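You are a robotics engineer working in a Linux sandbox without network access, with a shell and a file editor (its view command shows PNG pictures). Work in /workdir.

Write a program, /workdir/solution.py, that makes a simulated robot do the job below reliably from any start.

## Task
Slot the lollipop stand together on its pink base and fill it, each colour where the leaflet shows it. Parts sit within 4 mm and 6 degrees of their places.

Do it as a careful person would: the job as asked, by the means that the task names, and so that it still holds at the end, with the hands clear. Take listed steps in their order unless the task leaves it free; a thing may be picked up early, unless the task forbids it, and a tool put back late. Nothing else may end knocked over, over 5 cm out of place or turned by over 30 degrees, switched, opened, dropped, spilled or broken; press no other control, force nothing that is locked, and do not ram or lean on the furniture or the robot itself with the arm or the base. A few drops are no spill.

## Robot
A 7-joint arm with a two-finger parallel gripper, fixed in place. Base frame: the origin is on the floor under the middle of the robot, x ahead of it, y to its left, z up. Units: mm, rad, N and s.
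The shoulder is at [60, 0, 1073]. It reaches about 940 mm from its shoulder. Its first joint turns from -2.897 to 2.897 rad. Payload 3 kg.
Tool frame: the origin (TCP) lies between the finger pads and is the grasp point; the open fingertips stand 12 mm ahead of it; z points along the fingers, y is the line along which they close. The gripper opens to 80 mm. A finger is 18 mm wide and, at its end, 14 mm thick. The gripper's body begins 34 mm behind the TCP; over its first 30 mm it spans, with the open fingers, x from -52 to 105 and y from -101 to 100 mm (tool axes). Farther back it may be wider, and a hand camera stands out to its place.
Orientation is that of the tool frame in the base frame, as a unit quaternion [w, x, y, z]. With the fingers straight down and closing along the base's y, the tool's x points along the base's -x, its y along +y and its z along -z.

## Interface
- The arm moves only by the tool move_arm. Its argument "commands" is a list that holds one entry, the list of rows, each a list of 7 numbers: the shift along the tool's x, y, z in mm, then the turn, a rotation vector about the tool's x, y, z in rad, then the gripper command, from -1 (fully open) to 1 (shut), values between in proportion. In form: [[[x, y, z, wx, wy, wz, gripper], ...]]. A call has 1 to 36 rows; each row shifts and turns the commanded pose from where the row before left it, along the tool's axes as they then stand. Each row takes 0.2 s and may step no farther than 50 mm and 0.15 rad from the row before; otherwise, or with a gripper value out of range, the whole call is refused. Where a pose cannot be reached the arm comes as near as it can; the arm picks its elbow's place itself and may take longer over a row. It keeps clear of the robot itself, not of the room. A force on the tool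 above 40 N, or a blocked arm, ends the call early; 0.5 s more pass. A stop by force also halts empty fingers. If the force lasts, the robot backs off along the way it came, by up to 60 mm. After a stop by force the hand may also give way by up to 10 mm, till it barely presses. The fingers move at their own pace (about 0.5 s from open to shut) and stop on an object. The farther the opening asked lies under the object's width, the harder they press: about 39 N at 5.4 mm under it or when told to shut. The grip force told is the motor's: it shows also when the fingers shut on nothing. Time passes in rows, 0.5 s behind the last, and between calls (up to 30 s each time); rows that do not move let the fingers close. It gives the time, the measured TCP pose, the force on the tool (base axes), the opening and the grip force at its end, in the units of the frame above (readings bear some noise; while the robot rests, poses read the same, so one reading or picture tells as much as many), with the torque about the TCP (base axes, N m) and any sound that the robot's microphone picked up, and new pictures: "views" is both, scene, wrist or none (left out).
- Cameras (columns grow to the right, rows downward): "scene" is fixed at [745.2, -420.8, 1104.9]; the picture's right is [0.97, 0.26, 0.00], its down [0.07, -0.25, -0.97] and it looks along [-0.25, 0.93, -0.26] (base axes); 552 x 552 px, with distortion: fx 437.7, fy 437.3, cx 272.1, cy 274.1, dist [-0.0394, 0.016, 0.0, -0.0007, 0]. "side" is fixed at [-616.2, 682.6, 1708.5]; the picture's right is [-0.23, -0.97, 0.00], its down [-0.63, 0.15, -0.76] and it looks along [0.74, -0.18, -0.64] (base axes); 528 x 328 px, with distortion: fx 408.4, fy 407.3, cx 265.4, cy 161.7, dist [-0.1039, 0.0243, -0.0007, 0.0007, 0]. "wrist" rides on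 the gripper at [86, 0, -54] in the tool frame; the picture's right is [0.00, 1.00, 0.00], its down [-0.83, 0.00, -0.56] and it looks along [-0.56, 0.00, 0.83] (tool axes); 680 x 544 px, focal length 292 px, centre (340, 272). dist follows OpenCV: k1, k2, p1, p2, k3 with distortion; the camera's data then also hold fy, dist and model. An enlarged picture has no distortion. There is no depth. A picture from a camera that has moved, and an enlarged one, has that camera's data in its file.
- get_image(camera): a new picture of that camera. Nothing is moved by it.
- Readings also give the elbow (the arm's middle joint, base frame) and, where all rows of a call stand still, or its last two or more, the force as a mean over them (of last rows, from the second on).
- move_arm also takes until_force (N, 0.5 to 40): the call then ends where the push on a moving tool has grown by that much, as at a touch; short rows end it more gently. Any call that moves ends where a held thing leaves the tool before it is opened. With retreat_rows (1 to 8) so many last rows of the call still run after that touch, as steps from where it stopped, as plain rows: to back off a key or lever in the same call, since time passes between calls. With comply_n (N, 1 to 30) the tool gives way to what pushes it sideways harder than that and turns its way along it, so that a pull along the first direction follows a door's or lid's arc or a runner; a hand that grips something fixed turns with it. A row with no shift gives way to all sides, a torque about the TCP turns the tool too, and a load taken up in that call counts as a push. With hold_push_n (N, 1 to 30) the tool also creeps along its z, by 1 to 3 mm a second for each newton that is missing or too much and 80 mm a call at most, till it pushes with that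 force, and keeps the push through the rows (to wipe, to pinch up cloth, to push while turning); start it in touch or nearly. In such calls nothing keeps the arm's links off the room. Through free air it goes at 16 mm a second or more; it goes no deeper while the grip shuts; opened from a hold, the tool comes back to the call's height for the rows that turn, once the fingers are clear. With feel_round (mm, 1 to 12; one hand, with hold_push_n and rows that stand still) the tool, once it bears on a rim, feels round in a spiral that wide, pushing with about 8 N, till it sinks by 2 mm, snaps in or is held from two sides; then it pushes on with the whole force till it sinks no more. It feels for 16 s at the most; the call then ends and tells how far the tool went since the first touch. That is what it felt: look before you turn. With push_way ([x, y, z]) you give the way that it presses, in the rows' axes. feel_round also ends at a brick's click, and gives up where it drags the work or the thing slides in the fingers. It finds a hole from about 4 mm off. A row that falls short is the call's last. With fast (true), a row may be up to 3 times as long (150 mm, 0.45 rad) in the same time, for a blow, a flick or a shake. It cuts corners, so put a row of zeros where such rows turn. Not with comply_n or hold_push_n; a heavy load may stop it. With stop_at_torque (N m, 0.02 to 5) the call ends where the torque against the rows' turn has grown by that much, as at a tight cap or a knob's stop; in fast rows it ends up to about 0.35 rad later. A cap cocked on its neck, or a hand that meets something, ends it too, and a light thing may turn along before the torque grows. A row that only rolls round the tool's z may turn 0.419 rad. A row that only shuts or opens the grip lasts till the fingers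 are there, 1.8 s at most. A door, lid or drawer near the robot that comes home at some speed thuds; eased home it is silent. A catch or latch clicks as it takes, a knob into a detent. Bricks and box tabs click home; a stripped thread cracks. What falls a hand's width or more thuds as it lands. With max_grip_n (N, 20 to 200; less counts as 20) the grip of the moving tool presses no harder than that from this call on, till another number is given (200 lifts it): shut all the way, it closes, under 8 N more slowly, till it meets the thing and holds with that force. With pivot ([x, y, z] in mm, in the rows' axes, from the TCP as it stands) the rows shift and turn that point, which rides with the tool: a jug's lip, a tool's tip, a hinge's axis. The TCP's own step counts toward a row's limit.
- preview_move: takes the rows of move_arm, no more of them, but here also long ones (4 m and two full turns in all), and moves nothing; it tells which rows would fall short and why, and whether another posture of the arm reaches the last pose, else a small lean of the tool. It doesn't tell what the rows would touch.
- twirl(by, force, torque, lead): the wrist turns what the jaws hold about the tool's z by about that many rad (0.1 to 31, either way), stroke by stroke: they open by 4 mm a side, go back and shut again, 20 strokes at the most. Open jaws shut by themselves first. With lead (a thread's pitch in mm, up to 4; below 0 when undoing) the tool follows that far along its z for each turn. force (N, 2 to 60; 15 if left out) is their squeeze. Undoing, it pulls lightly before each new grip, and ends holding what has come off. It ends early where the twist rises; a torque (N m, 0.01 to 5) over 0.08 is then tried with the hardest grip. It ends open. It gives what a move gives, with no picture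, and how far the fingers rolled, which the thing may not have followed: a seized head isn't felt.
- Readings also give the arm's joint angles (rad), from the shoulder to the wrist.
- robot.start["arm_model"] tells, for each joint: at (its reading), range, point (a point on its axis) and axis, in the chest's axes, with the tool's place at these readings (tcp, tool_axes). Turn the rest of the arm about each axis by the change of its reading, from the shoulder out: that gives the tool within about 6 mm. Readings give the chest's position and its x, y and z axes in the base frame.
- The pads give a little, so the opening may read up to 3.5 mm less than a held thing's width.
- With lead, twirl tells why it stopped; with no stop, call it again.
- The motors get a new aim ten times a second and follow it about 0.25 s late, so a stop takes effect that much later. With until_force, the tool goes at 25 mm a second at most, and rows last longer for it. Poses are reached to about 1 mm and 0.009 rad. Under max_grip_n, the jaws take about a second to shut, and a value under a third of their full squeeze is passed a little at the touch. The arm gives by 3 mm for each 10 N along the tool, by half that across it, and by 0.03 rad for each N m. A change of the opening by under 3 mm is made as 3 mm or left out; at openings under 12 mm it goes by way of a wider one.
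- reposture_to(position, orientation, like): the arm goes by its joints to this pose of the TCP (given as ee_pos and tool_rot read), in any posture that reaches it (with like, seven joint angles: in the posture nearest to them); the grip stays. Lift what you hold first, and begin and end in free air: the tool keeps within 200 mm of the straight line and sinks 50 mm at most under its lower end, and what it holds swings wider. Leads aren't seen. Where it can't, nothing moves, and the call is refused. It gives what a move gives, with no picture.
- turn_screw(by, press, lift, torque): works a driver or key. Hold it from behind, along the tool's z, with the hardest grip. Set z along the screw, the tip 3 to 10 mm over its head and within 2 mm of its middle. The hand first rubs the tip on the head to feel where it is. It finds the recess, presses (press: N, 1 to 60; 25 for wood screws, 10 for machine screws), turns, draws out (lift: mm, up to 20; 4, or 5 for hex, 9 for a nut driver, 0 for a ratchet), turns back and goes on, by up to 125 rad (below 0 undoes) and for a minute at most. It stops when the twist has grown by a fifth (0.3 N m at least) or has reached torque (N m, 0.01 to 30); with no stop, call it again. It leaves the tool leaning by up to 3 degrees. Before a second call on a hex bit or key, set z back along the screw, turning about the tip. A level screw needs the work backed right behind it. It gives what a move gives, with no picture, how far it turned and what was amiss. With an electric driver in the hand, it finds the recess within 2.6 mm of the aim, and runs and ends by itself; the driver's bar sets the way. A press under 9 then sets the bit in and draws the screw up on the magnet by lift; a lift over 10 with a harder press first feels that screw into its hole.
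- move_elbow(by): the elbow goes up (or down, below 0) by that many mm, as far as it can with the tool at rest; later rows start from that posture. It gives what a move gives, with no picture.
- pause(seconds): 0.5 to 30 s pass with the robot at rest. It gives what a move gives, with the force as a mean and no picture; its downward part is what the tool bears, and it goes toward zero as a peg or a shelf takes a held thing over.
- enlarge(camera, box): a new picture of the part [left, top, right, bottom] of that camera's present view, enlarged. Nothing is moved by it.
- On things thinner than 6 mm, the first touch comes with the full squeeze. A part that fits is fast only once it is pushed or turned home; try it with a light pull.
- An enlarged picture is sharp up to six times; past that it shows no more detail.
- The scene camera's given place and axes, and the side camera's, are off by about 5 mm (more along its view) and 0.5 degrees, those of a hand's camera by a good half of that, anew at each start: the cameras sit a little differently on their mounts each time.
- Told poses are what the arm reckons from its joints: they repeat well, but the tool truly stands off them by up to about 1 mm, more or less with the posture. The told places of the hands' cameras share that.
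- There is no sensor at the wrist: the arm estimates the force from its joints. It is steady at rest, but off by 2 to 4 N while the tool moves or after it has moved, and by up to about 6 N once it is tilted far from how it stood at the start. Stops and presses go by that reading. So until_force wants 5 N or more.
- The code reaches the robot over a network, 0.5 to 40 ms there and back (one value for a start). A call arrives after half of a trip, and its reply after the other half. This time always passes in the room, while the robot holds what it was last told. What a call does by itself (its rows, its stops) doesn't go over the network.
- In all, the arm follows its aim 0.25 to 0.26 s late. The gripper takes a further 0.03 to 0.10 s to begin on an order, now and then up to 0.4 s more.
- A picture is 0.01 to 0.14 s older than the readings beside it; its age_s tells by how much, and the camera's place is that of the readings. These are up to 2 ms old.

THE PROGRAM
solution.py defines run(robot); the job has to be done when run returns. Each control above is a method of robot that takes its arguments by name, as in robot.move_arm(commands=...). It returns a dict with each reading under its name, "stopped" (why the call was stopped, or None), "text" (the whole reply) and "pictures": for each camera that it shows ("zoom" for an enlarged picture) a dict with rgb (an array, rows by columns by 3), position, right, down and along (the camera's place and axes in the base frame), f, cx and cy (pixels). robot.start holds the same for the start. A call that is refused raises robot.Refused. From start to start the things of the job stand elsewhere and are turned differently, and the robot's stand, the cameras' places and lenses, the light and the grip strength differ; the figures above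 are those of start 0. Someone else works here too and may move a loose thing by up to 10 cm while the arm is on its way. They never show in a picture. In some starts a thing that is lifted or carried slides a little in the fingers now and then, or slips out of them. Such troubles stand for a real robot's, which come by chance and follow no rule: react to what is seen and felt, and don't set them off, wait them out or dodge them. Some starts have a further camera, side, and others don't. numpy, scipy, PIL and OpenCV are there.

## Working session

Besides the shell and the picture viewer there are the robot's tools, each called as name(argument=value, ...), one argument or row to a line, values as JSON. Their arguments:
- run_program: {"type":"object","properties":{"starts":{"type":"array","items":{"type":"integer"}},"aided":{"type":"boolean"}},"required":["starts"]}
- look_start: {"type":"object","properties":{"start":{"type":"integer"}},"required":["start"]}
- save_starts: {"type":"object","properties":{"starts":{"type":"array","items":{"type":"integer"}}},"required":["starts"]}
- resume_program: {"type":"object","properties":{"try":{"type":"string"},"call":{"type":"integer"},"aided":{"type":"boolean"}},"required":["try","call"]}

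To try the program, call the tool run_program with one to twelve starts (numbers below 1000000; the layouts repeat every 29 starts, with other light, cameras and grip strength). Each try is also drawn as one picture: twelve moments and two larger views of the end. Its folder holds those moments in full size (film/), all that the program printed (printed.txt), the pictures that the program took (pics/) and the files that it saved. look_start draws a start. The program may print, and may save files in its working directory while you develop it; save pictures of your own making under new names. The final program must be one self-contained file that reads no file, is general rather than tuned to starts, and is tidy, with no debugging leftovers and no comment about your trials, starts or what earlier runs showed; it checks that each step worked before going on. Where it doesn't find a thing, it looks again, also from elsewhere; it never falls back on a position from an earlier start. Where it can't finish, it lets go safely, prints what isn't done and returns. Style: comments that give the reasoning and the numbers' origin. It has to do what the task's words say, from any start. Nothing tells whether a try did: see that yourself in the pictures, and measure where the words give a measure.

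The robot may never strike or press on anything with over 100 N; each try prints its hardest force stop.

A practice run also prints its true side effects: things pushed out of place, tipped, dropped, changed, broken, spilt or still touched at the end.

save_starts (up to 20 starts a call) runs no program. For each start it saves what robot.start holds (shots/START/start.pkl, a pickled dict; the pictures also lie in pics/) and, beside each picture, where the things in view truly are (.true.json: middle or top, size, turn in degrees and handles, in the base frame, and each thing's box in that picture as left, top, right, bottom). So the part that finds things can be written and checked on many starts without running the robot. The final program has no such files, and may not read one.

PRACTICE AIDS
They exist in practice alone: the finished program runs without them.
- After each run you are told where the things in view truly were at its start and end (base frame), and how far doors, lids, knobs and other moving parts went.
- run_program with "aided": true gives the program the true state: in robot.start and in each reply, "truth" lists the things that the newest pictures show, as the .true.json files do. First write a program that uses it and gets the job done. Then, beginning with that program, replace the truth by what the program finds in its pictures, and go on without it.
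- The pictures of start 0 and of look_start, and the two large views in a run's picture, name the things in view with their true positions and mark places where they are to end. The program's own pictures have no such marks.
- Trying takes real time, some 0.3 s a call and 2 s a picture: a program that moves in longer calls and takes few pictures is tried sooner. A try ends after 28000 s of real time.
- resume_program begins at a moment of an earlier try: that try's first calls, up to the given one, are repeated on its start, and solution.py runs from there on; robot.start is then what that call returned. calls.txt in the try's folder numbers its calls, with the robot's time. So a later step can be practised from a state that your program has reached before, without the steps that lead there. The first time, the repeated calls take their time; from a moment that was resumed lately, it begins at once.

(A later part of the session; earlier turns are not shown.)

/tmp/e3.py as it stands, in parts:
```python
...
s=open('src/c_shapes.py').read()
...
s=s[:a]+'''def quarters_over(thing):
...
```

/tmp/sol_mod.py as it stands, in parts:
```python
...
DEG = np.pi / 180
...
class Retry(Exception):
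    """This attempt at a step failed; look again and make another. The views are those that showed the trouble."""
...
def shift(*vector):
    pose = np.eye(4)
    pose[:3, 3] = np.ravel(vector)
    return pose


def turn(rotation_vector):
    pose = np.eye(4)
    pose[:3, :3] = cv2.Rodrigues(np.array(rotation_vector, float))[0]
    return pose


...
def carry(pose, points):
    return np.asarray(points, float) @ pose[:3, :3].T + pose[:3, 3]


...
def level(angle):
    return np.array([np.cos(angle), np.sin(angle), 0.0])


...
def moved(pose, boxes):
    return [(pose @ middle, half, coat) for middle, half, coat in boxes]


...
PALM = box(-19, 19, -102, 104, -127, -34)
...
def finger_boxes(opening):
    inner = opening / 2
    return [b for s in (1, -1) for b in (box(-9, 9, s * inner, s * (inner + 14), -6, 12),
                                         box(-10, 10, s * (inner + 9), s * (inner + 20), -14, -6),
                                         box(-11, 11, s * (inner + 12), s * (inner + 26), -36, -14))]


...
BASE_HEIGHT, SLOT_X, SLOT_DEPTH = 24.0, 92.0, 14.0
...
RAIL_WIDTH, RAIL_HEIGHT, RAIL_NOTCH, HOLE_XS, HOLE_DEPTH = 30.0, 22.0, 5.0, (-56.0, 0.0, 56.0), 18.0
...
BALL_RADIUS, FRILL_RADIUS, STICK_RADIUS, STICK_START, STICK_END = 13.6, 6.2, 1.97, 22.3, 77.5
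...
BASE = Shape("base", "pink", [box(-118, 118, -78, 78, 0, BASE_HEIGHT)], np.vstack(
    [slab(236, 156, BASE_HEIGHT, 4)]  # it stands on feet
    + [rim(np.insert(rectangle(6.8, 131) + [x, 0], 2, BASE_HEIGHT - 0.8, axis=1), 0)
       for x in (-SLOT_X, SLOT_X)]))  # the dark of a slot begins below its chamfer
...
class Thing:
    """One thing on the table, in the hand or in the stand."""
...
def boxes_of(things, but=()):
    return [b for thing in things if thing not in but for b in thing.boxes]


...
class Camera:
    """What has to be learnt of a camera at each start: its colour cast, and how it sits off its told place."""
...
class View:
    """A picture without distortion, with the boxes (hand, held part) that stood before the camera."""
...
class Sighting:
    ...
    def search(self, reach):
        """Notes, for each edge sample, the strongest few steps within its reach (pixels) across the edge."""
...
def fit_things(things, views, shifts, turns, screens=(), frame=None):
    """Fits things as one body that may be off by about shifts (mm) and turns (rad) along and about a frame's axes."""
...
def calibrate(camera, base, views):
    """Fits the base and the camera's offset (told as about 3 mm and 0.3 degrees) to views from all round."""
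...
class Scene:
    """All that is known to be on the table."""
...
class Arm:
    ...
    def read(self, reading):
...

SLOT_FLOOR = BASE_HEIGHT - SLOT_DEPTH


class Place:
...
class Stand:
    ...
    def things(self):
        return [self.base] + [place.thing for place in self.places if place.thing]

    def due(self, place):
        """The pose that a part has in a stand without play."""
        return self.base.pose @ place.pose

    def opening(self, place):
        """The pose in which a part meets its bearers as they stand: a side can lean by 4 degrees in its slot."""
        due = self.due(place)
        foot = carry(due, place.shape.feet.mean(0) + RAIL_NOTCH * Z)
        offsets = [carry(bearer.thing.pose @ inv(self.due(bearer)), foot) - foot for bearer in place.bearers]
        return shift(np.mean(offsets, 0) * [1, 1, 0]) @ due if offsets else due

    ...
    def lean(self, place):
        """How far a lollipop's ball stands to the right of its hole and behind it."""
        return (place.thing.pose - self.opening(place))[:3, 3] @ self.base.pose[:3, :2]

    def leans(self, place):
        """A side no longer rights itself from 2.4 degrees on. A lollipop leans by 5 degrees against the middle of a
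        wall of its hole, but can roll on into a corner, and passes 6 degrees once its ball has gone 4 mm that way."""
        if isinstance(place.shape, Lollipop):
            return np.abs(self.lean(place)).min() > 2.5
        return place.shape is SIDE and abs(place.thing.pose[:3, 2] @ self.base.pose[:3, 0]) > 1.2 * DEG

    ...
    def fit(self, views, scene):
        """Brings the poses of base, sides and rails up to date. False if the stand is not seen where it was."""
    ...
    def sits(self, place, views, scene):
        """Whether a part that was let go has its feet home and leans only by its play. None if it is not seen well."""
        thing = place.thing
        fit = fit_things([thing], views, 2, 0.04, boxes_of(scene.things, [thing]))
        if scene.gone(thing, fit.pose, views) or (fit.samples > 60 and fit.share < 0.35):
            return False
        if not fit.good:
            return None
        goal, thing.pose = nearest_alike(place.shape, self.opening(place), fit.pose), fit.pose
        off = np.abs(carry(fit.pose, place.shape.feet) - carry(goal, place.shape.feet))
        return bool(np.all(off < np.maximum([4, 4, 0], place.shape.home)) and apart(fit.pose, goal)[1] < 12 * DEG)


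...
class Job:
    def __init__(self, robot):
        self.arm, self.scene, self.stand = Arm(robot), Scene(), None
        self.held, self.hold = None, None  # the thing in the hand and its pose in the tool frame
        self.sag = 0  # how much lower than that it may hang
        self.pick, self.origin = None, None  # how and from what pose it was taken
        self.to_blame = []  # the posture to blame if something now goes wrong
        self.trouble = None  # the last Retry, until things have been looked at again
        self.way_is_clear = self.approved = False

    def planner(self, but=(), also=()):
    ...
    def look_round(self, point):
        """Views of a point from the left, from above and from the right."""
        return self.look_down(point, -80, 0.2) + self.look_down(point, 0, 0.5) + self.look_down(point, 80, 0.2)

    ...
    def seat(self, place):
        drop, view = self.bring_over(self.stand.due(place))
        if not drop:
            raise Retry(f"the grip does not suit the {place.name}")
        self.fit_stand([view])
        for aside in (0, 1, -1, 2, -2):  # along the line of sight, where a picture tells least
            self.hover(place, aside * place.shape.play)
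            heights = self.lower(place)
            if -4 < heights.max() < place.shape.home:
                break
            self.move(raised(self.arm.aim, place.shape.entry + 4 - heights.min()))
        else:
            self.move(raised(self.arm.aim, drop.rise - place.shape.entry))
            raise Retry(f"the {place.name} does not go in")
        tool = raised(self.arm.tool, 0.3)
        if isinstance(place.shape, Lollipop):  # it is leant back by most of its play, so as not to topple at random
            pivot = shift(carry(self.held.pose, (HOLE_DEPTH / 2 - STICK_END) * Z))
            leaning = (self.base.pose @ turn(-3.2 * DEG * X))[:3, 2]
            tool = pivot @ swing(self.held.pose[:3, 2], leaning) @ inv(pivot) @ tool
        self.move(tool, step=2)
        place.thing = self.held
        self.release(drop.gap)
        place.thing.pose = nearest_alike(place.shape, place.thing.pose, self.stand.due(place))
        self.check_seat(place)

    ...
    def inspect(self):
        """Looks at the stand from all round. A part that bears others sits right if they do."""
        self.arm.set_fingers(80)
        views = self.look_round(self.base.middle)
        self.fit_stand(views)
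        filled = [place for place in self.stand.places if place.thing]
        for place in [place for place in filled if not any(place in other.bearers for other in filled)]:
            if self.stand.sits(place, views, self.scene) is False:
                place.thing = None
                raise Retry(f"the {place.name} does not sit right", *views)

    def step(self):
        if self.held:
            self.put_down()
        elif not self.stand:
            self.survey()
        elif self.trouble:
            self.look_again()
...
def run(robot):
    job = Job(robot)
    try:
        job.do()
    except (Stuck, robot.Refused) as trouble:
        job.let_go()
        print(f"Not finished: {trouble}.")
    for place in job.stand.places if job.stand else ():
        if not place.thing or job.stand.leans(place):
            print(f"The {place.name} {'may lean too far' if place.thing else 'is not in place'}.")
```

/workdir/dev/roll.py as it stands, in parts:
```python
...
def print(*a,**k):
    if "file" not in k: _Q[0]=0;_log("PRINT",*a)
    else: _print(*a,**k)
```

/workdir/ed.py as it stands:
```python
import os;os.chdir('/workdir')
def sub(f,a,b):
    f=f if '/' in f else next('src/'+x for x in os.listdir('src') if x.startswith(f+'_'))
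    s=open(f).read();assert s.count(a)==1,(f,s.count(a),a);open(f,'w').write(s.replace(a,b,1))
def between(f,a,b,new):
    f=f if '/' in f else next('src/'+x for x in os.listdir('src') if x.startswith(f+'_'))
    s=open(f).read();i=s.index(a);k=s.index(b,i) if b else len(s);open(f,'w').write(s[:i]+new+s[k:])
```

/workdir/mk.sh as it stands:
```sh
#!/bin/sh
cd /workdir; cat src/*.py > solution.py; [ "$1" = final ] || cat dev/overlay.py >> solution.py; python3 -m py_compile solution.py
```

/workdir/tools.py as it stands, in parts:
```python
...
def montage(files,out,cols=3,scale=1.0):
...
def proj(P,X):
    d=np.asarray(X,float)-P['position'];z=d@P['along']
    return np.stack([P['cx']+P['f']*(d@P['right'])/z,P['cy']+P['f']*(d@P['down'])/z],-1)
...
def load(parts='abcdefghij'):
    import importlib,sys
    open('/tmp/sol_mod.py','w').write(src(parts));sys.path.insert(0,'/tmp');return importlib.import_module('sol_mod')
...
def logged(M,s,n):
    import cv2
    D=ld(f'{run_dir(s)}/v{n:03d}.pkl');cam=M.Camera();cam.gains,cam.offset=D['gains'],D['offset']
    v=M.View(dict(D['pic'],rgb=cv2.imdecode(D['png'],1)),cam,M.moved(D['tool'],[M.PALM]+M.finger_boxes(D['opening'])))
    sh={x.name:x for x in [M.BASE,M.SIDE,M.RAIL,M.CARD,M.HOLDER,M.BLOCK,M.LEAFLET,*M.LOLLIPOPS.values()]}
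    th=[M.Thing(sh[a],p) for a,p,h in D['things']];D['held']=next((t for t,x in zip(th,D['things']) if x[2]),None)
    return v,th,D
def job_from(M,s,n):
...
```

```bash
cd /workdir && cat src/d_*.py
```

```text
# ---------------------------------------------------------------------------------------------------------------------
# Pictures, and fitting shapes to them
# ---------------------------------------------------------------------------------------------------------------------

# Middle and half width of the hue (degrees), least and greatest saturation and least brightness, under white light.
COLOURS = {"pink": (338, 12, 0.40, 1.1, 0.10), "red": (359, 11, 0.22, 1.1, 0.10), "yellow": (52, 13, 0.25, 1.1, 0.15),
           "green": (120, 35, 0.20, 1.1, 0.06), "wood": (29, 11, 0.27, 0.80, 0.10), "blue": (210, 16, 0.44, 1.1, 0.10),
           "table": (212, 25, 0.11, 0.48, 0.10), "white": (0, 200, -0.1, 0.15, 0.50)}


def ramp(value, width):
    return np.clip(0.5 + value / width, 0, 1)


def likeness(rgb, colour):
    """How well each pixel fits a colour's name, from 0 to 1."""
    hue, saturation, value = cv2.split(cv2.cvtColor(rgb, cv2.COLOR_RGB2HSV))
    middle, half, least, most, dimmest = COLOURS[colour]
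    return (ramp(half - np.abs((hue - middle + 180) % 360 - 180), 6) * ramp(saturation - least, 0.08)
            * ramp(most - saturation, 0.08) * ramp(value - dimmest, 0.5 * dimmest))


class Camera:
    """What has to be learnt of a camera at each start: its colour cast, and how it sits off its told place."""

    def __init__(self):
        self.gains, self.offset = np.ones(3, np.float32), np.eye(4)


class View:
    """A picture without distortion, with the boxes (hand, held part) that stood before the camera."""

    def __init__(self, picture, camera, screens=()):
        self.camera, self.screens, self.raw = camera, list(screens), picture["rgb"]
        self.told = shift(picture["position"])
        self.told[:3, :3] = Rotation.from_matrix(np.c_[picture["right"], picture["down"], picture["along"]]).as_matrix()
        self.focal = picture["f"]
        self.centre = np.array([picture["cx"], picture["cy"]]) - 0.5  # from the picture's corner to array indices
        balanced = np.minimum(self.raw * (camera.gains / np.float32(255)), 1)  # keeps an overexposed white white
        self.rgb = cv2.GaussianBlur(balanced, (0, 0), 0.7)

    @property
    def pose(self):
        return self.told @ self.camera.offset

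    def pixels_of(self, ahead):
        """Pixels of points that are given in the camera's frame."""
        return self.centre + self.focal * ahead[..., :2] / np.maximum(ahead[..., 2:], 1e-3)

    def project(self, points):
        return self.pixels_of(carry(inv(self.pose), points))

    def at_height(self, pixel, height):
        ray = self.pose[:3, :3] @ np.r_[(pixel - self.centre) / self.focal, 1]
        return self.pose[:3, 3] + np.multiply.outer((height - self.pose[2, 3]) / min(ray[2], -1e-3), ray)

    def shows(self, points, screens=()):
        pixels = self.project(points)
        shown = np.all((pixels > 3) & (pixels < np.array(self.rgb.shape[1::-1]) - 4), axis=-1)
        shown[shown] = ~hidden(points[shown], self.pose[:3, 3], self.screens, grow=1.5)
        shown[shown] = ~hidden(points[shown], self.pose[:3, 3], screens, grow=-0.3)
        return shown

    def sample(self, pixels):
        pixels = np.clip(pixels, -9, 9999).astype(np.float32)
        return cv2.remap(self.rgb, pixels[..., 0], pixels[..., 1], cv2.INTER_LINEAR, borderMode=cv2.BORDER_REPLICATE)


class Sighting:
    """The steps in colour that one view shows near the expected edges of one thing."""
    CHOICES = 5

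    def __init__(self, view, shape, pose, screens):
        self.view, self.shape = view, shape
        places, directions, outward = shape.outline(carry(inv(pose), view.pose[:3, 3]))
        pixels = view.project(carry(pose, places))
        along = view.project(carry(pose, places + 0.1 * directions)) - pixels
        scale = view.focal / norm(carry(pose, places) - view.pose[:3, 3], axis=1)
        keep = view.shows(carry(pose, places), screens) & (norm(along, axis=1) > 0.01 * scale)  # not seen end on
        self.places, self.pixels, self.along = places[keep], pixels[keep], unit(along[keep])
        self.normals = self.along[:, ::-1] * [1, -1]
        out = ((view.project(carry(pose, self.places + 0.1 * outward[keep])) - self.pixels) * self.normals).sum(1)
        self.normals[out < 0] *= -1
        self.on_outline = outward[keep].any(1)

    def search(self, reach):
        """Notes, for each edge sample, the strongest few steps within its reach (pixels) across the edge."""
        offsets = np.arange(-np.ceil(reach.max()) - 3, np.ceil(reach.max()) + 3.1, 0.5)
        lines = self.pixels[:, None] + offsets[:, None] * self.normals[:, None]
        profile = sum(self.view.sample(lines + aside * self.along[:, None]) for aside in (-1, 0, 1)) / 3
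        own = likeness(profile, self.shape.colour)
        if isinstance(self.shape, Lollipop):  # stick and print are white
            own = np.maximum(own * (self.places[:, 2:] > -STICK_START - 1), likeness(1.5 * profile, "white"))
        inside, outside = own[:, :-8], own[:, 8:]
        step = norm(profile[:, 3:] - profile[:, :-3], axis=2)
        step = (step[:, 1:] + step[:, :-1]) / 2
        before, here, after = step[:, 1:-3], step[:, 2:-2], step[:, 3:-1]
        # A sharpening camera rings beside a strong step, so weak neighbours of one do not count.
        peak = (here > before) & (here >= after) & (here > 0.3 * cv2.dilate(here, np.ones((1, 13), np.uint8)))
        peak &= np.abs(offsets[4:-4]) <= reach[:, None]
        contrast = here / (0.15 + profile[:, 4:-4].max(2))
        strength = peak * contrast ** 2 / (contrast ** 2 + 0.06 ** 2)
        strength *= np.where(self.on_outline[:, None], 0.3 + 0.3 * inside + 0.4 * inside * (1 - outside), 0.6)
        places = offsets[4:-4] + 0.25 * (after - before) / np.maximum(2 * here - before - after, 1e-6) * peak
        best = np.argsort(-strength, axis=1)[:, :self.CHOICES]
        self.steps, self.strengths, self.coloured = (np.take_along_axis(a, best, 1) for a in (places, strength, inside))

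    def offsets(self, camera_from_thing):
        return ((self.view.pixels_of(carry(camera_from_thing, self.places)) - self.pixels) * self.normals).sum(1)


class Fit:
    """Finds the values, in units of their spread, at which the expected edges lie best on the seen ones.

    arrange(values) gives the pose of each of the shapes, and may also set the camera's offset. support is the share
    of the expected edges that were seen, for the direction of motion in which that share is least: a rail that has
    slid along itself fails by its ends. colour is the share of the seen outline with the right colour inside.
    """

    def __init__(self, shapes, views, arrange, count, screens=()):
        self.values, self.share, self.support, self.colour, self.samples = np.zeros(count), 0.0, 0.0, 0.0, 0
        self.closeness, self.seen = 0.0, 0
        for widest, starts in ((60, 40), (12, 8), (2.5, 1)):
            poses = arrange(self.values)
            sightings = []
            for index, view in itertools.product(range(len(shapes)), views):
                others = [b for k, shape in enumerate(shapes) if k != index for b in moved(poses[k], shape.boxes)]
                sighting = Sighting(view, shapes[index], poses[index], [*screens, *others])
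                if len(sighting.places):
                    sightings.append((index, sighting))
            self.samples = sum(len(s.places) for _, s in sightings)
            if self.samples < 15:
                self.share = self.support = 0.0
                break
            slopes = self.slopes(sightings, arrange)
            for (_, sighting), slope in zip(sightings, slopes):
                sighting.search(np.clip(2.5 * norm(slope, axis=1) + 2, 0, widest))
            self.settle([s for _, s in sightings], np.vstack(slopes), starts, widest)
        self.poses = arrange(self.values)

    def slopes(self, sightings, arrange):
        """How far each edge sample moves across its edge for a unit of each value."""
        columns = []
        for nudge in np.eye(len(self.values)) * 0.01:
            poses = arrange(self.values + nudge)
            columns.append([s.offsets(inv(s.view.pose) @ poses[index]) / 0.01 for index, s in sightings])
        return [np.stack(of_sighting, 1) for of_sighting in zip(*columns)]

    def settle(self, sightings, slopes, starts, widest):
        """From several starts at once: share each sample among its steps, solve, and narrow the sharing."""
        steps, strengths, coloured, on_outline = (np.concatenate([getattr(s, name) for s in sightings])
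                                                  for name in ("steps", "strengths", "coloured", "on_outline"))
        identity = np.eye(len(self.values))
        changes = np.random.default_rng(0).normal(size=(starts, len(identity))) * (np.arange(starts) > 0)[:, None]
        alike = max(1, len(steps) / 60)  # neighbouring samples err alike, so they count as about 60 in all
        first = np.clip(0.5 * np.median(norm(slopes, axis=1)), 1, widest / 3)
        for width in np.r_[np.geomspace(first, 0.6, 9), 0.6, 0.6]:
            errors = steps - (changes @ slopes.T)[:, :, None]
            pull = strengths * np.exp(-0.5 * (errors / width) ** 2)
            share = pull / (pull.sum(2, keepdims=True) + 0.15) / (alike * width ** 2)
            normal = (slopes.T * share.sum(2)[:, None, :]) @ slopes + identity
            wanted = (share * errors).sum(2) @ slopes - (self.values + changes)
            changes = changes + np.linalg.solve(normal, wanted[..., None])[..., 0]
        best = np.argmax(pull.max(2).sum(1) / alike - 0.15 * ((self.values + changes) ** 2).sum(1))
        self.values, self.closeness = self.values + changes[best], pull[best].max(1).mean()
        matched = (np.abs(errors[best]) < 1.3) & (strengths > 0.12)
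        seen, due = matched.any(1), matched.any(1) | on_outline  # a crease may be lit so evenly that it does not show
        told, possible = (slopes[k].T @ slopes[k] + 4 * alike * identity for k in (seen, due))
        self.seen, self.share = seen.sum(), seen.sum() / max(due.sum(), 1)
        self.support = min(np.linalg.eigvals(inv(possible) @ told).real.min(), self.share)
        self.colour = (coloured * matched).max(1)[on_outline].sum() / max((seen & on_outline).sum(), 1)

    @property
    def pose(self):
        return self.poses[0]

    @property
    def good(self):
        return self.support > 0.42 and self.support * self.colour > 0.14


def fit_things(things, views, shifts, turns, screens=(), frame=None):
    """Fits things as one body that may be off by about shifts (mm) and turns (rad) along and about a frame's axes."""
    frame = shift(things[0].middle) if frame is None else frame
    spread = np.r_[np.broadcast_to(shifts, 3), np.broadcast_to(turns, 3)]
    local = [inv(frame) @ thing.pose for thing in things]

    def arrange(values):
        change = frame @ shift((values * spread)[:3]) @ turn((values * spread)[3:])
        return [change @ pose for pose in local]

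    return Fit([thing.shape for thing in things], views, arrange, 6, screens)


def calibrate(camera, base, views):
    """Fits the base and the camera's offset (told as about 3 mm and 0.3 degrees) to views from all round."""
    spread = np.array([6, 6, 6, 0.002, 0.002, 0.04, 3, 3, 4, 0.006, 0.006, 0.006])

    def arrange(values):
        place, lean, offset, twist = np.split(values * spread, 4)
        camera.offset = shift(offset) @ turn(twist)
        return [base.pose @ shift(place) @ turn(lean)]

    return Fit([BASE], views, arrange, 12)
```

```bash
cd /workdir && cat > /tmp/crop1004.py <<'EOF'
import json,glob,cv2,numpy as np,sys
sys.path.insert(0,'/workdir')
from tools import montage,proj
ims=[]
fs=sorted(glob.glob('/workdir/runs/044_start1004/pics/*_wrist.json'))
for f in fs:
    n=int(f.split('/')[-1][:3])
    if n<230: continue
    P={k:np.array(v) for k,v in json.load(open(f)).items()}
    X=np.array([568,414,895.]); d=X-P['position']
    if d@P['along']<50: continue
    u,v=proj(P,X)
    r=int(65*292/(d@P['along']))
    if not(r<u<680-r and r<v<544-r): continue
    im=cv2.imread(f[:-4]+'png')
    k=240/(2*r)
    c=cv2.resize(im[int(v)-r:int(v)+r,int(u)-r:int(u)+r],(240,240),interpolation=cv2.INTER_CUBIC)
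    p=(proj(P,[568,414,911.5])-[int(u)-r,int(v)-r])*k
    cv2.drawMarker(c,(int(p[0]),int(p[1])),(255,0,255),0,10)
    cv2.putText(c,str(n),(2,14),0,.5,(0,255,255),1);ims.append(c)
print(len(ims))
montage(ims[:5]+ims[5:-5:max(1,(len(ims)-10)//10)][:10]+ims[-5:],'/workdir/v/m.png',5)
EOF
python3 /tmp/crop1004.py; ./mk.sh
```

```text
22
```

View /workdir/v/m.png

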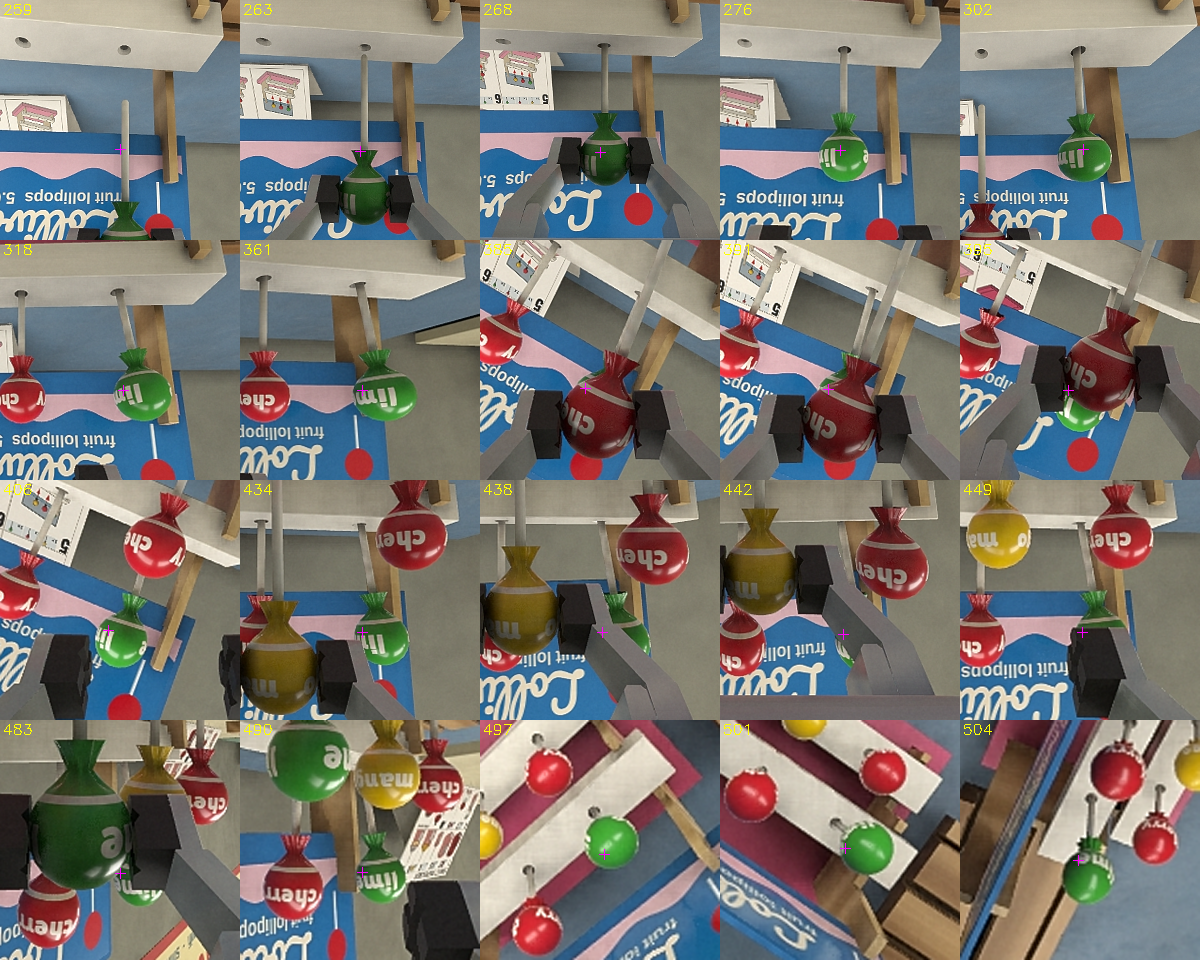

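```bash
cd /workdir && grep -c "NOT SITTING" runs/043_*/log.txt; grep -h "NOT SITTING" runs/04[0-3]_*/log.txt | cut -c12- | sort | uniq -c; cat > dev/t_1004.py <<'EOF'
import sys; sys.path.insert(0,'/workdir')
from tools import *
M=load()
from sol_mod import *
np.set_printoptions(precision=1,suppress=True)
cam=Camera()
def view(n):
    f=f'/workdir/runs/044_start1004/pics/{n:03d}_wrist'
    P=json.load(open(f+'.json')); P['rgb']=cv2.imread(f+'.png')[...,::-1].copy()
    v=View(P,cam)
    c2t=np.eye(4); c2t[:3,3]=[86,0,-54]; c2t[:3,:3]=Rotation.from_matrix(np.c_[[0,1,0],[-.83,0,-.56],[-.56,0,.83]]).as_matrix()
    v.screens=moved(v.told@inv(c2t),[PALM,*finger_boxes(80)]); return v
ns=[int(f.split('/')[-1][:3]) for f in sorted(glob.glob('/workdir/runs/044_start1004/pics/*_wrist.json'))]
base=Thing(BASE,shift(561,358,740)@turn(-np.pi/2*Z))
vs=[view(n) for n in ns[2:10]]
for _ in range(2):
    f=calibrate(cam,base,vs); base.pose=f.pose
print(f.support,base.pose[:3,3],cam.offset[:3,3])
st=Stand(base,(['green','red','yellow'],['red','yellow','green']))
sc=Scene(); sc.things=[base]; sc.table_height=740
for p in st.places:
    pose=st.due(p)
    if isinstance(p.shape,Lollipop):
        pv=shift((HOLE_DEPTH/2-STICK_END)*Z); pose=pose@pv@turn(-5*DEG*X)@inv(pv)
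    p.thing=Thing(p.shape,pose); sc.things.append(p.thing)
vs=[view(n) for n in ns[-3:]]
print(st.fit(vs,sc))
for p in st.places[5:]:
    f=fit_things([p.thing],vs,2,0.04,boxes_of(sc.things,[p.thing]))
    print(p.name,'sup %.2f share %.2f n %d'%(f.support,f.share,f.samples),st.sits(p,vs,sc),st.lean(p),st.leans(p))
EOF
OMP_NUM_THREADS=1 python3 dev/t_1004.py; grep -n "def gone" -A16 src/e_*.py
```

```text
runs/043_start101/log.txt:0
runs/043_start102/log.txt:1
runs/043_start108/log.txt:1
runs/043_start109/log.txt:1
runs/043_start110/log.txt:1
runs/043_start111/log.txt:0
runs/043_start120/log.txt:2
runs/043_start53/log.txt:1
runs/043_start77/log.txt:1
runs/043_start80/log.txt:1
runs/043_start98/log.txt:0
runs/043_start99/log.txt:0
      1   NOT SITTING back rail
      5   NOT SITTING front rail
      2   NOT SITTING green lollipop in the back rail
      1   NOT SITTING header card
      2   NOT SITTING red lollipop in the front rail
      2   NOT SITTING yellow lollipop in the back rail
0.8936752774298383 [560.5 358.3 740.4] [-1.8 -0.5 -1.8]
True
green lollipop in the back rail sup 0.73 share 0.83 n 131 True [-5.6 -5. ] True
red lollipop in the back rail sup 0.84 share 0.88 n 133 True [1.2 6.3] False
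yellow lollipop in the back rail sup 0.73 share 0.85 n 127 True [0.9 6. ] False
red lollipop in the front rail sup 0.84 share 0.89 n 129 True [-0.4  6.5] False
yellow lollipop in the front rail sup 0.76 share 0.88 n 138 True [-0.4  6.2] False
green lollipop in the front rail sup 0.79 share 0.92 n 131 True [-1.2  6.5] False
76:    def gone(self, thing, pose, views):
77-        """Whether the views look on where the thing would be in this pose, and show another colour there."""
78-        points, screens = carry(pose, thing.shape.inside), boxes_of(self.things, [thing])
79-        shown = sum(view.shows(points, screens).mean() for view in views)
80-        return shown > 0.6 and colour_share(views, points[None], thing.shape.colour, screens)[0] < 0.15
81-
82-    def all(self, shape):
83-        return [thing for thing in self.things if thing.shape is shape]
84-
85-    def from_edge(self, point):
86-        """How far inside the table's outline a point lies."""
87-        return cv2.pointPolygonTest(self.table_outline, (float(point[0]), float(point[1])), True)
88-
89-    def possible(self, thing, leeway=0):
90-        """Whether a thing can be there: over the table, not inside another, and, if a lollipop, not afloat."""
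91-        bearers = self.all(HOLDER) if thing.shape in (SIDE, CARD) else []
92-        centres = carry(thing.pose, thing.shape.balls[:, :3])
```

```bash
cd /workdir && cat >> dev/t_1004.py <<'EOF'
p=st.places[5]; pv=shift((HOLE_DEPTH/2-STICK_END)*Z)
rng=np.random.default_rng(1)
for k in range(12):
    p.thing.pose=shift(rng.normal(size=3)*.7)@st.due(p)@pv@turn(-5*DEG*X+rng.normal(size=3)*.012)@inv(pv)
    l0=st.lean(p)
    f=fit_things([p.thing],vs,2,0.04,boxes_of(sc.things,[p.thing]))
    print(l0,'sup %.2f share %.2f n %d'%(f.support,f.share,f.samples),st.sits(p,vs,sc),st.lean(p),st.leans(p))
EOF
OMP_NUM_THREADS=1 python3 dev/t_1004.py | tail -12; for f in runs/04[0-3]_*/log.txt; do grep -B3 -A1 "NOT SITTING.*lolli" $f | cut -c1-170; done
```

```text
[0.  6.9] sup 0.73 share 0.83 n 133 True [-5.5 -5.1] True
[-0.5  5. ] sup 0.70 share 0.81 n 133 True [-5.6 -5. ] True
[0.  4.6] sup 0.70 share 0.81 n 133 True [-5.6 -5. ] True
[1.1 5.3] sup 0.29 share 0.42 n 128 None [1.1 5.3] False
[1.4 4.1] sup 0.70 share 0.80 n 133 True [-5.6 -5. ] True
[1.2 5.4] sup 0.30 share 0.37 n 137 None [1.2 5.4] False
[0.  5.2] sup 0.70 share 0.82 n 133 True [-5.5 -5. ] True
[0.6 5.5] sup 0.41 share 0.56 n 131 None [0.6 5.5] False
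[-0.1  6.7] sup 0.79 share 0.85 n 127 True [-5.6 -4.8] True
[-0.4  6.2] sup 0.28 share 0.37 n 134 None [-0.4  6.2] False
[-0.1  6.6] sup 0.30 share 0.37 n 131 None [-0.1  6.6] False
[0.4 5.6] sup 0.36 share 0.43 n 134 None [0.4 5.6] False
  818 c550     stand v [162] share 0.96 n 829 d [0.2 1.3 0. ] l[-0.3  0.2 -0. ]t0 r[ 0.   0.1 -0. ]t0 f[0.1 0.1 0. ]t0 b[-0.2  0.4  0. ]t0
  827 c556     stand v [163] share 0.96 n 825 d [0.1 1.5 0.2] l[-0.3  0.2 -0. ]t0 r[ 0.   0.1 -0. ]t0 f[ 0.   0.1 -0. ]t0 b[-0.2  0.4  0. ]t0
  827 c556     fit yellow 1 v [163] sup 0.28 col 0.93 n 40 d [-4.1 -0.9  1.7] [ 0.8 -4.1 -0.3] err [-1.7 -4.5  2.2] 4
  827 c556   NOT SITTING yellow lollipop in the back rail
  827 c556 INSPECT
  532 c350     fit green  1 v [95, 96, 97, 98] sup 0.94 col 0.91 n 213 d [-0.5  0.6 -0.4] [0.2 0.1 0. ] err [-0.7  0.6  0.2] 81
  532 c350     fit green  1 v [95, 96, 97, 98] sup 0.18 col 0.89 n 280 d [-0.2  0.1 -0.5] [-0.1 -0.1 -0.9] err [-4.4  5.9 -0.8] 81
  532 c350     fit green  1 v [95, 96, 97, 98] sup 0.00 col 0.00 n 0 d [0. 0. 0.] [-0.  0. -0.] err [-150.6  309.   132.3] 81
  532 c350   NOT SITTING green lollipop in the back rail
  532 c350 found 15 missing [] cpu 84
  403 c253     fit green  1 v [62, 63, 64, 65] sup 0.70 col 0.95 n 136 d [ 1.  -1.7 -2. ] [-0.2  0.3  0.7] err [ 2.6 -0.6 -0.2] 81
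  403 c253     fit red lo 1 v [62, 63, 64, 65] sup 0.87 col 0.97 n 118 d [ 1.5 -1.5 -0.6] [ 1.2  1.4 -0.2] err [ 2.2 -1.7 -0.3] 82
  403 c253     fit green  1 v [62, 63, 64, 65] sup 0.12 col 0.58 n 98 d [-0.8  0.5  0.4] [-0.8 -1.8  0. ] err [ 83.3 205.3 131.5] 81
  403 c253   NOT SITTING green lollipop in the back rail
  403 c253 found 15 missing [] cpu 78
--
  629 c421     fit red lo 1 v [117, 118, 119, 120] sup 0.09 col 0.47 n 286 d [-2.5 -0.7  1.1] [-0.1 -0.2 -0.3] err [17.2 10.2  1.8] 81
  629 c421     fit green  1 v [117, 118, 119, 120] sup 0.92 col 0.98 n 98 d [-2.8  1.9 -2.1] [ 0.9 -0.2  0.7] err [-2.2  2.1 -1.5] 81
  629 c421     fit red lo 1 v [117, 118, 119, 120] sup 0.13 col 0.50 n 15 d [ 1.9  1.  -0. ] [-0.2  0.4 -0. ] err [-74.2   9.3 -47.4] 5
  629 c421   NOT SITTING red lollipop in the front rail
  629 c421 found 15 missing [] cpu 101
  882 c621     stand v [196] share 0.93 n 309 d [-0.6 -0.3 -0.2] l[ 0.1  0.1 -0. ]t0 r[ 0.1  0.4 -0. ]t0 f[-0. -0. -0.]t0 b[-0. -0. -0.]t0
  891 c627     stand v [197] share 0.93 n 307 d [-0.4 -0.5 -0.3] l[-0.5  0.  -0. ]t0 r[ 0.   0.6 -0. ]t0 f[0. 0. 0.]t0 b[0. 0. 0.]t0
  891 c627     fit yellow 1 v [197] sup 0.00 col 0.00 n 14 d [0. 0. 0.] [-0.  0. -0.] err [ 1.7 -2.6  0.5] 5
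  891 c627   NOT SITTING yellow lollipop in the back rail
  891 c627 INSPECT
  628 c423     fit green  1 v [121, 122, 123] sup 0.91 col 0.97 n 140 d [-0.1  1.9 -0.1] [ 0.4 -0.8  0.5] err [-0.5  2.   0.9] 81
  628 c423     fit yellow 1 v [121, 122, 123] sup 0.97 col 0.99 n 218 d [-0.  0.  1.] [-0.1 -0.1 -0.1] err [-0.9  0.3  2. ] 81
  628 c423     fit red lo 1 v [121, 122, 123] sup 0.00 col 0.00 n 0 d [0. 0. 0.] [ 0. -0. -0.] err [-77.5   4.7 -45.6] 5
  628 c423   NOT SITTING red lollipop in the front rail
  628 c423 found 15 missing [] cpu 92
```

```bash
cd /workdir && python3 - <<'EOF'
import glob,re
n=0;bad=[]
sups=[]
for f in sorted(glob.glob('runs/0[34]*_start*/log.txt')):
    L=open(f).read().split('\n')
    for i,l in enumerate(L):
        if 'INSPECT' in l:
            n+=1
            for m in L[i+1:i+16]:
                if re.search('TAKE|END|TOUCHUP|STRAIGHTEN|PRINT|LAY|INSPECT',m): break
                if 'NOT SITTING' in m: bad.append((f.split('/')[1],m[11:]))
                g=re.search(r'fit (\S+).*sup (\S+).* n (\d+)',m)
                if g: sups.append((g[1],float(g[2]),int(g[3]),f.split('/')[1]))
print(n,bad)
print(sorted(sups,key=lambda s:s[1])[:25],len(sups))
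EOF
```

```text
57 [('032_start11', '  NOT SITTING back rail'), ('032_start43', '  NOT SITTING green lollipop in the back rail'), ('032_start43', '  NOT SITTING red lollipop in the back rail'), ('033_start45', '  NOT SITTING yellow lollipop in the front rail'), ('034_start116', '  NOT SITTING yellow lollipop in the back rail'), ('034_start116', '  NOT SITTING yellow lollipop in the back rail'), ('034_start53', '  NOT SITTING green lollipop in the back rail'), ('034_start79', '  NOT SITTING yellow lollipop in the front rail')]
[('yellow', 0.1, 135, '034_start79'), ('yellow', 0.3, 74, '034_start116'), ('yellow', 0.32, 74, '034_start116'), ('green', 0.34, 133, '034_start53'), ('yellow', 0.35, 134, '033_start45'), ('green', 0.36, 133, '032_start43'), ('red', 0.39, 128, '032_start43'), ('yellow', 0.42, 129, '034_start79'), ('yellow', 0.48, 131, '034_start79'), ('red', 0.52, 135, '043_start109'), ('red', 0.59, 125, '032_start43'), ('red', 0.61, 136, '033_start91'), ('green', 0.61, 133, '034_start79'), ('red', 0.62, 125, '034_start79'), ('red', 0.62, 132, '043_start53'), ('green', 0.63, 131, '032_start35'), ('red', 0.63, 134, '034_start53'), ('green', 0.63, 108, '034_start86'), ('red', 0.64, 129, '034_start79'), ('red', 0.65, 128, '032_start11'), ('red', 0.65, 127, '032_start11'), ('green', 0.65, 117, '034_start116'), ('yellow', 0.66, 117, '033_start67'), ('yellow', 0.66, 137, '034_start53'), ('yellow', 0.66, 108, '034_start86')] 388
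```

```bash
cd /workdir && cat > /tmp/e1.py <<'EOF'
import sys; sys.path.insert(0,'/workdir')
from ed import *
sub('h','''        thing = place.thing
        fit = fit_things([thing], views, 2, 0.04, boxes_of(scene.things, [thing]))
        if scene.gone''','''        thing, screens = place.thing, boxes_of(scene.things, [place.thing])
        fit = fit_things([thing], views, 2, 0.04, screens)
        if fit.support < 0.7 and isinstance(place.shape, Lollipop):  # it may have tipped against another wall
            tipped = [self.opening(place) @ FULCRUM @ turn(6 * DEG * level(angle * DEG)) @ inv(FULCRUM)
                      for angle in range(0, 360, 45)]
            fit = max(fit, *(fit_things([Thing(place.shape, pose)], views, 2, 0.04, screens) for pose in tipped),
                      key=lambda other: other.seen * other.closeness * (1.3 if other is fit else 1))
        if scene.gone''')
sub('h','''SLOT_FLOOR = BASE_HEIGHT - SLOT_DEPTH
''','''SLOT_FLOOR = BASE_HEIGHT - SLOT_DEPTH
FULCRUM = shift((HOLE_DEPTH / 2 - STICK_END) * Z)  # the point of its stick about which a lollipop tips in its hole
''')
sub('i','''            pivot = shift(carry(self.held.pose, (HOLE_DEPTH / 2 - STICK_END) * Z))
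''','''            pivot = shift((self.held.pose @ FULCRUM)[:3, 3])
''')
sub('i','''        for place in [place for place in filled if not any(place in other.bearers for other in filled)]:
            if self.stand.sits(place, views, self.scene) is False:
                place.thing = None
                raise Retry(f"the {place.name} does not sit right", *views)
''','''        for place in [place for place in filled if not any(place in other.bearers for other in filled)]:
            sits = self.stand.sits(place, views, self.scene)
            if sits is None:  # from further in front, the card hides less
                in_front = place.thing.middle - 80 * self.base.pose[:3, 1]
                sits = self.stand.sits(place, views + self.look_round(in_front), self.scene)
            if sits is None:
                self.unseen.append(place)
            elif not sits:
                place.thing = None
                raise Retry(f"the {place.name} does not sit right", *views)
''')
sub('i','''        filled = [place for place in self.stand.places if place.thing]
''','''        filled, self.unseen = [place for place in self.stand.places if place.thing], []
''')
sub('i','''        self.way_is_clear = self.approved = False
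''','''        self.unseen = []  # the places that the last inspection could not judge
        self.way_is_clear = self.approved = False
''')
sub('i','''        if not place.thing or job.stand.leans(place):
            print(f"The {place.name} {'may lean too far' if place.thing else 'is not in place'}.")
''','''        if not place.thing:
            print(f"The {place.name} is not in place.")
        elif place in job.unseen:
            print(f"The {place.name} could not be checked.")
        elif job.stand.leans(place):
            print(f"The {place.name} may lean too far.")
''')
EOF
python3 /tmp/e1.py; cat > dev/t_sits.py <<'EOF'
import sys,re; sys.path.insert(0,'/workdir')
from tools import *
M=load()
from sol_mod import *
np.set_printoptions(precision=1,suppress=True)
rng=np.random.default_rng(0)
mode=sys.argv[1]; errs=[];none=0
for run in sys.argv[2:]:
  for d in sorted(glob.glob(f'/workdir/runs/{run}_start*')):
    s=d.split('/')[-1]; L=open(d+'/log.txt').read().split('\n')
    for i,l in enumerate(L):
        if mode=='insp' and 'INSPECT' in l or mode=='seat' and 'RELEASE' in l:
            m=next((m for m in L[i+1:i+4] if 'stand v' in m),None)
            if not m: continue
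            ns=eval(re.search(r'v (\[.*?\])',m)[1])
            j,v,D=job_from(M,s,ns[0]); vs=[logged(M,s,n)[0] for n in ns]
            tr=[t for n in ns for t in logged(M,s,n)[2]['truth']]
            j.stand.fit(vs,j.scene)
            ps=[p for p in j.stand.places[5:] if p.thing]
            if mode=='seat': ps=ps[-1:]
            for p in ps:
                keep=p.thing.pose
                if mode=='insp': p.thing.pose=j.stand.opening(p)@FULCRUM@turn(6*DEG*level(rng.uniform(0,7)))@inv(FULCRUM)
                r=j.stand.sits(p,vs,j.scene)
                c=carry(p.thing.pose,[0,0,-31.8])
                e=[(c-t['centre'],t['tilt']) for t in tr if p.shape.name in t['name']]
                if not e: continue
                e,tilt=min(e,key=lambda v:norm(v[0]))
                errs.append(norm(e[:2])); none+=r is None
                if r is not True or norm(e[:2])>3 or (mode=='insp' and (tilt>=6)!=j.stand.leans(p)): print(s,ns,p.name,r,e,tilt,j.stand.lean(p))
                if r is None: p.thing.pose=keep
print(len(errs),none,np.percentile(errs,[50,90,99]))
EOF
OMP_NUM_THREADS=1 python3 dev/t_1004.py | tail -12;  (OMP_NUM_THREADS=1 timeout 550 python3 dev/t_sits.py insp 032 033 034 043 > /tmp/a.txt 2>&1 & sleep 3; OMP_NUM_THREADS=1 timeout 550 python3 dev/t_sits.py seat 032 033 034 043 > /tmp/b.txt 2>&1; wait); cat /tmp/a.txt; echo; cat /tmp/b.txt
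```

```text
[0.  6.9] sup 0.73 share 0.83 n 133 True [-5.5 -5.1] True
[-0.5  5. ] sup 0.70 share 0.81 n 133 True [-5.6 -5. ] True
[0.  4.6] sup 0.70 share 0.81 n 133 True [-5.6 -5. ] True
[1.1 5.3] sup 0.29 share 0.42 n 128 True [-5.7 -5. ] True
[1.4 4.1] sup 0.70 share 0.80 n 133 True [-5.6 -5. ] True
[1.2 5.4] sup 0.30 share 0.37 n 137 True [-5.7 -5. ] True
[0.  5.2] sup 0.70 share 0.82 n 133 True [-5.5 -5. ] True
[0.6 5.5] sup 0.41 share 0.56 n 131 True [-5.7 -5. ] True
[-0.1  6.7] sup 0.79 share 0.85 n 127 True [-5.6 -4.8] True
[-0.4  6.2] sup 0.28 share 0.37 n 134 True [-5.7 -5. ] True
[-0.1  6.6] sup 0.30 share 0.37 n 131 True [-5.7 -5. ] True
[0.4 5.6] sup 0.36 share 0.43 n 134 True [-5.7 -5. ] True
032_start11 [185, 186, 187] red lollipop in the front rail True [ 2.2  3.2 -0.5] 5 [0.9 7.2]
032_start11 [185, 186, 187] green lollipop in the front rail True [2.7 2.6 1.4] 5 [-0.4  6.5]
032_start11 [185, 186, 187] yellow lollipop in the front rail True [ 1.5  2.6 -0.2] 5 [-0.4  6.5]
032_start30 [149, 150, 151] yellow lollipop in the back rail True [ 0.2 -0.6 -0.6] 5 [3.1 5.7]
032_start41 [188, 189, 190] yellow lollipop in the back rail True [ 0.6 -0.6 -0.5] 5 [-3.   6.1]
032_start46 [171, 172, 173] red lollipop in the back rail True [ 0.7 -0.3  1.2] 5 [2.6 5.6]
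032_start46 [171, 172, 173] green lollipop in the back rail True [ 0.9 -0.1  0.9] 5 [4.  5.3]
034_start116 [154, 155, 156] green lollipop in the front rail True [ 0.7  1.1 -0.4] 5 [3.2 5.4]
034_start53 [174, 175, 176] yellow lollipop in the back rail True [0.6 0.6 0.9] 5 [5.6 3.7]
034_start53 [181, 182, 183] green lollipop in the back rail True [0.5 0.7 1. ] 5 [-5.7 -2.6]
034_start56 [166, 167, 168] green lollipop in the front rail True [-0.1  1.2 -0.7] 5 [2.8 6.6]
034_start70 [155, 156, 157] green lollipop in the back rail True [ 0.5 -0.3  1.7] 5 [3.5 5.3]
034_start79 [154, 155, 156] yellow lollipop in the front rail False [-72.3 -14.5 -45.4] 7 [5.7 4.3]
043_start102 [164, 165, 166] yellow lollipop in the back rail True [-0.9  0.9 -0.6] 4 [-3.1 -3.9]
043_start102 [164, 165, 166] red lollipop in the back rail True [ 0.4 -0.6 -0.8] 5 [ 3.1 -5.4]
043_start120 [166, 167, 168] yellow lollipop in the back rail True [1.1 0.5 0.7] 4 [3.9 4.7]
328 0 [1.  1.8 2.9]

032_start46 [170] red lollipop in the front rail True [ 1.6 -2.6  1.2] 5 [0.7 5.2]
043_start109 [122] red lollipop in the back rail True [-2.1 -2.5  1.5] 4 [-0.7  2. ]
043_start99 [161] red lollipop in the front rail True [-3.2 -0.1  0.6] 3 [-1.7  3. ]
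236 0 [1.3 2.1 3. ]
```

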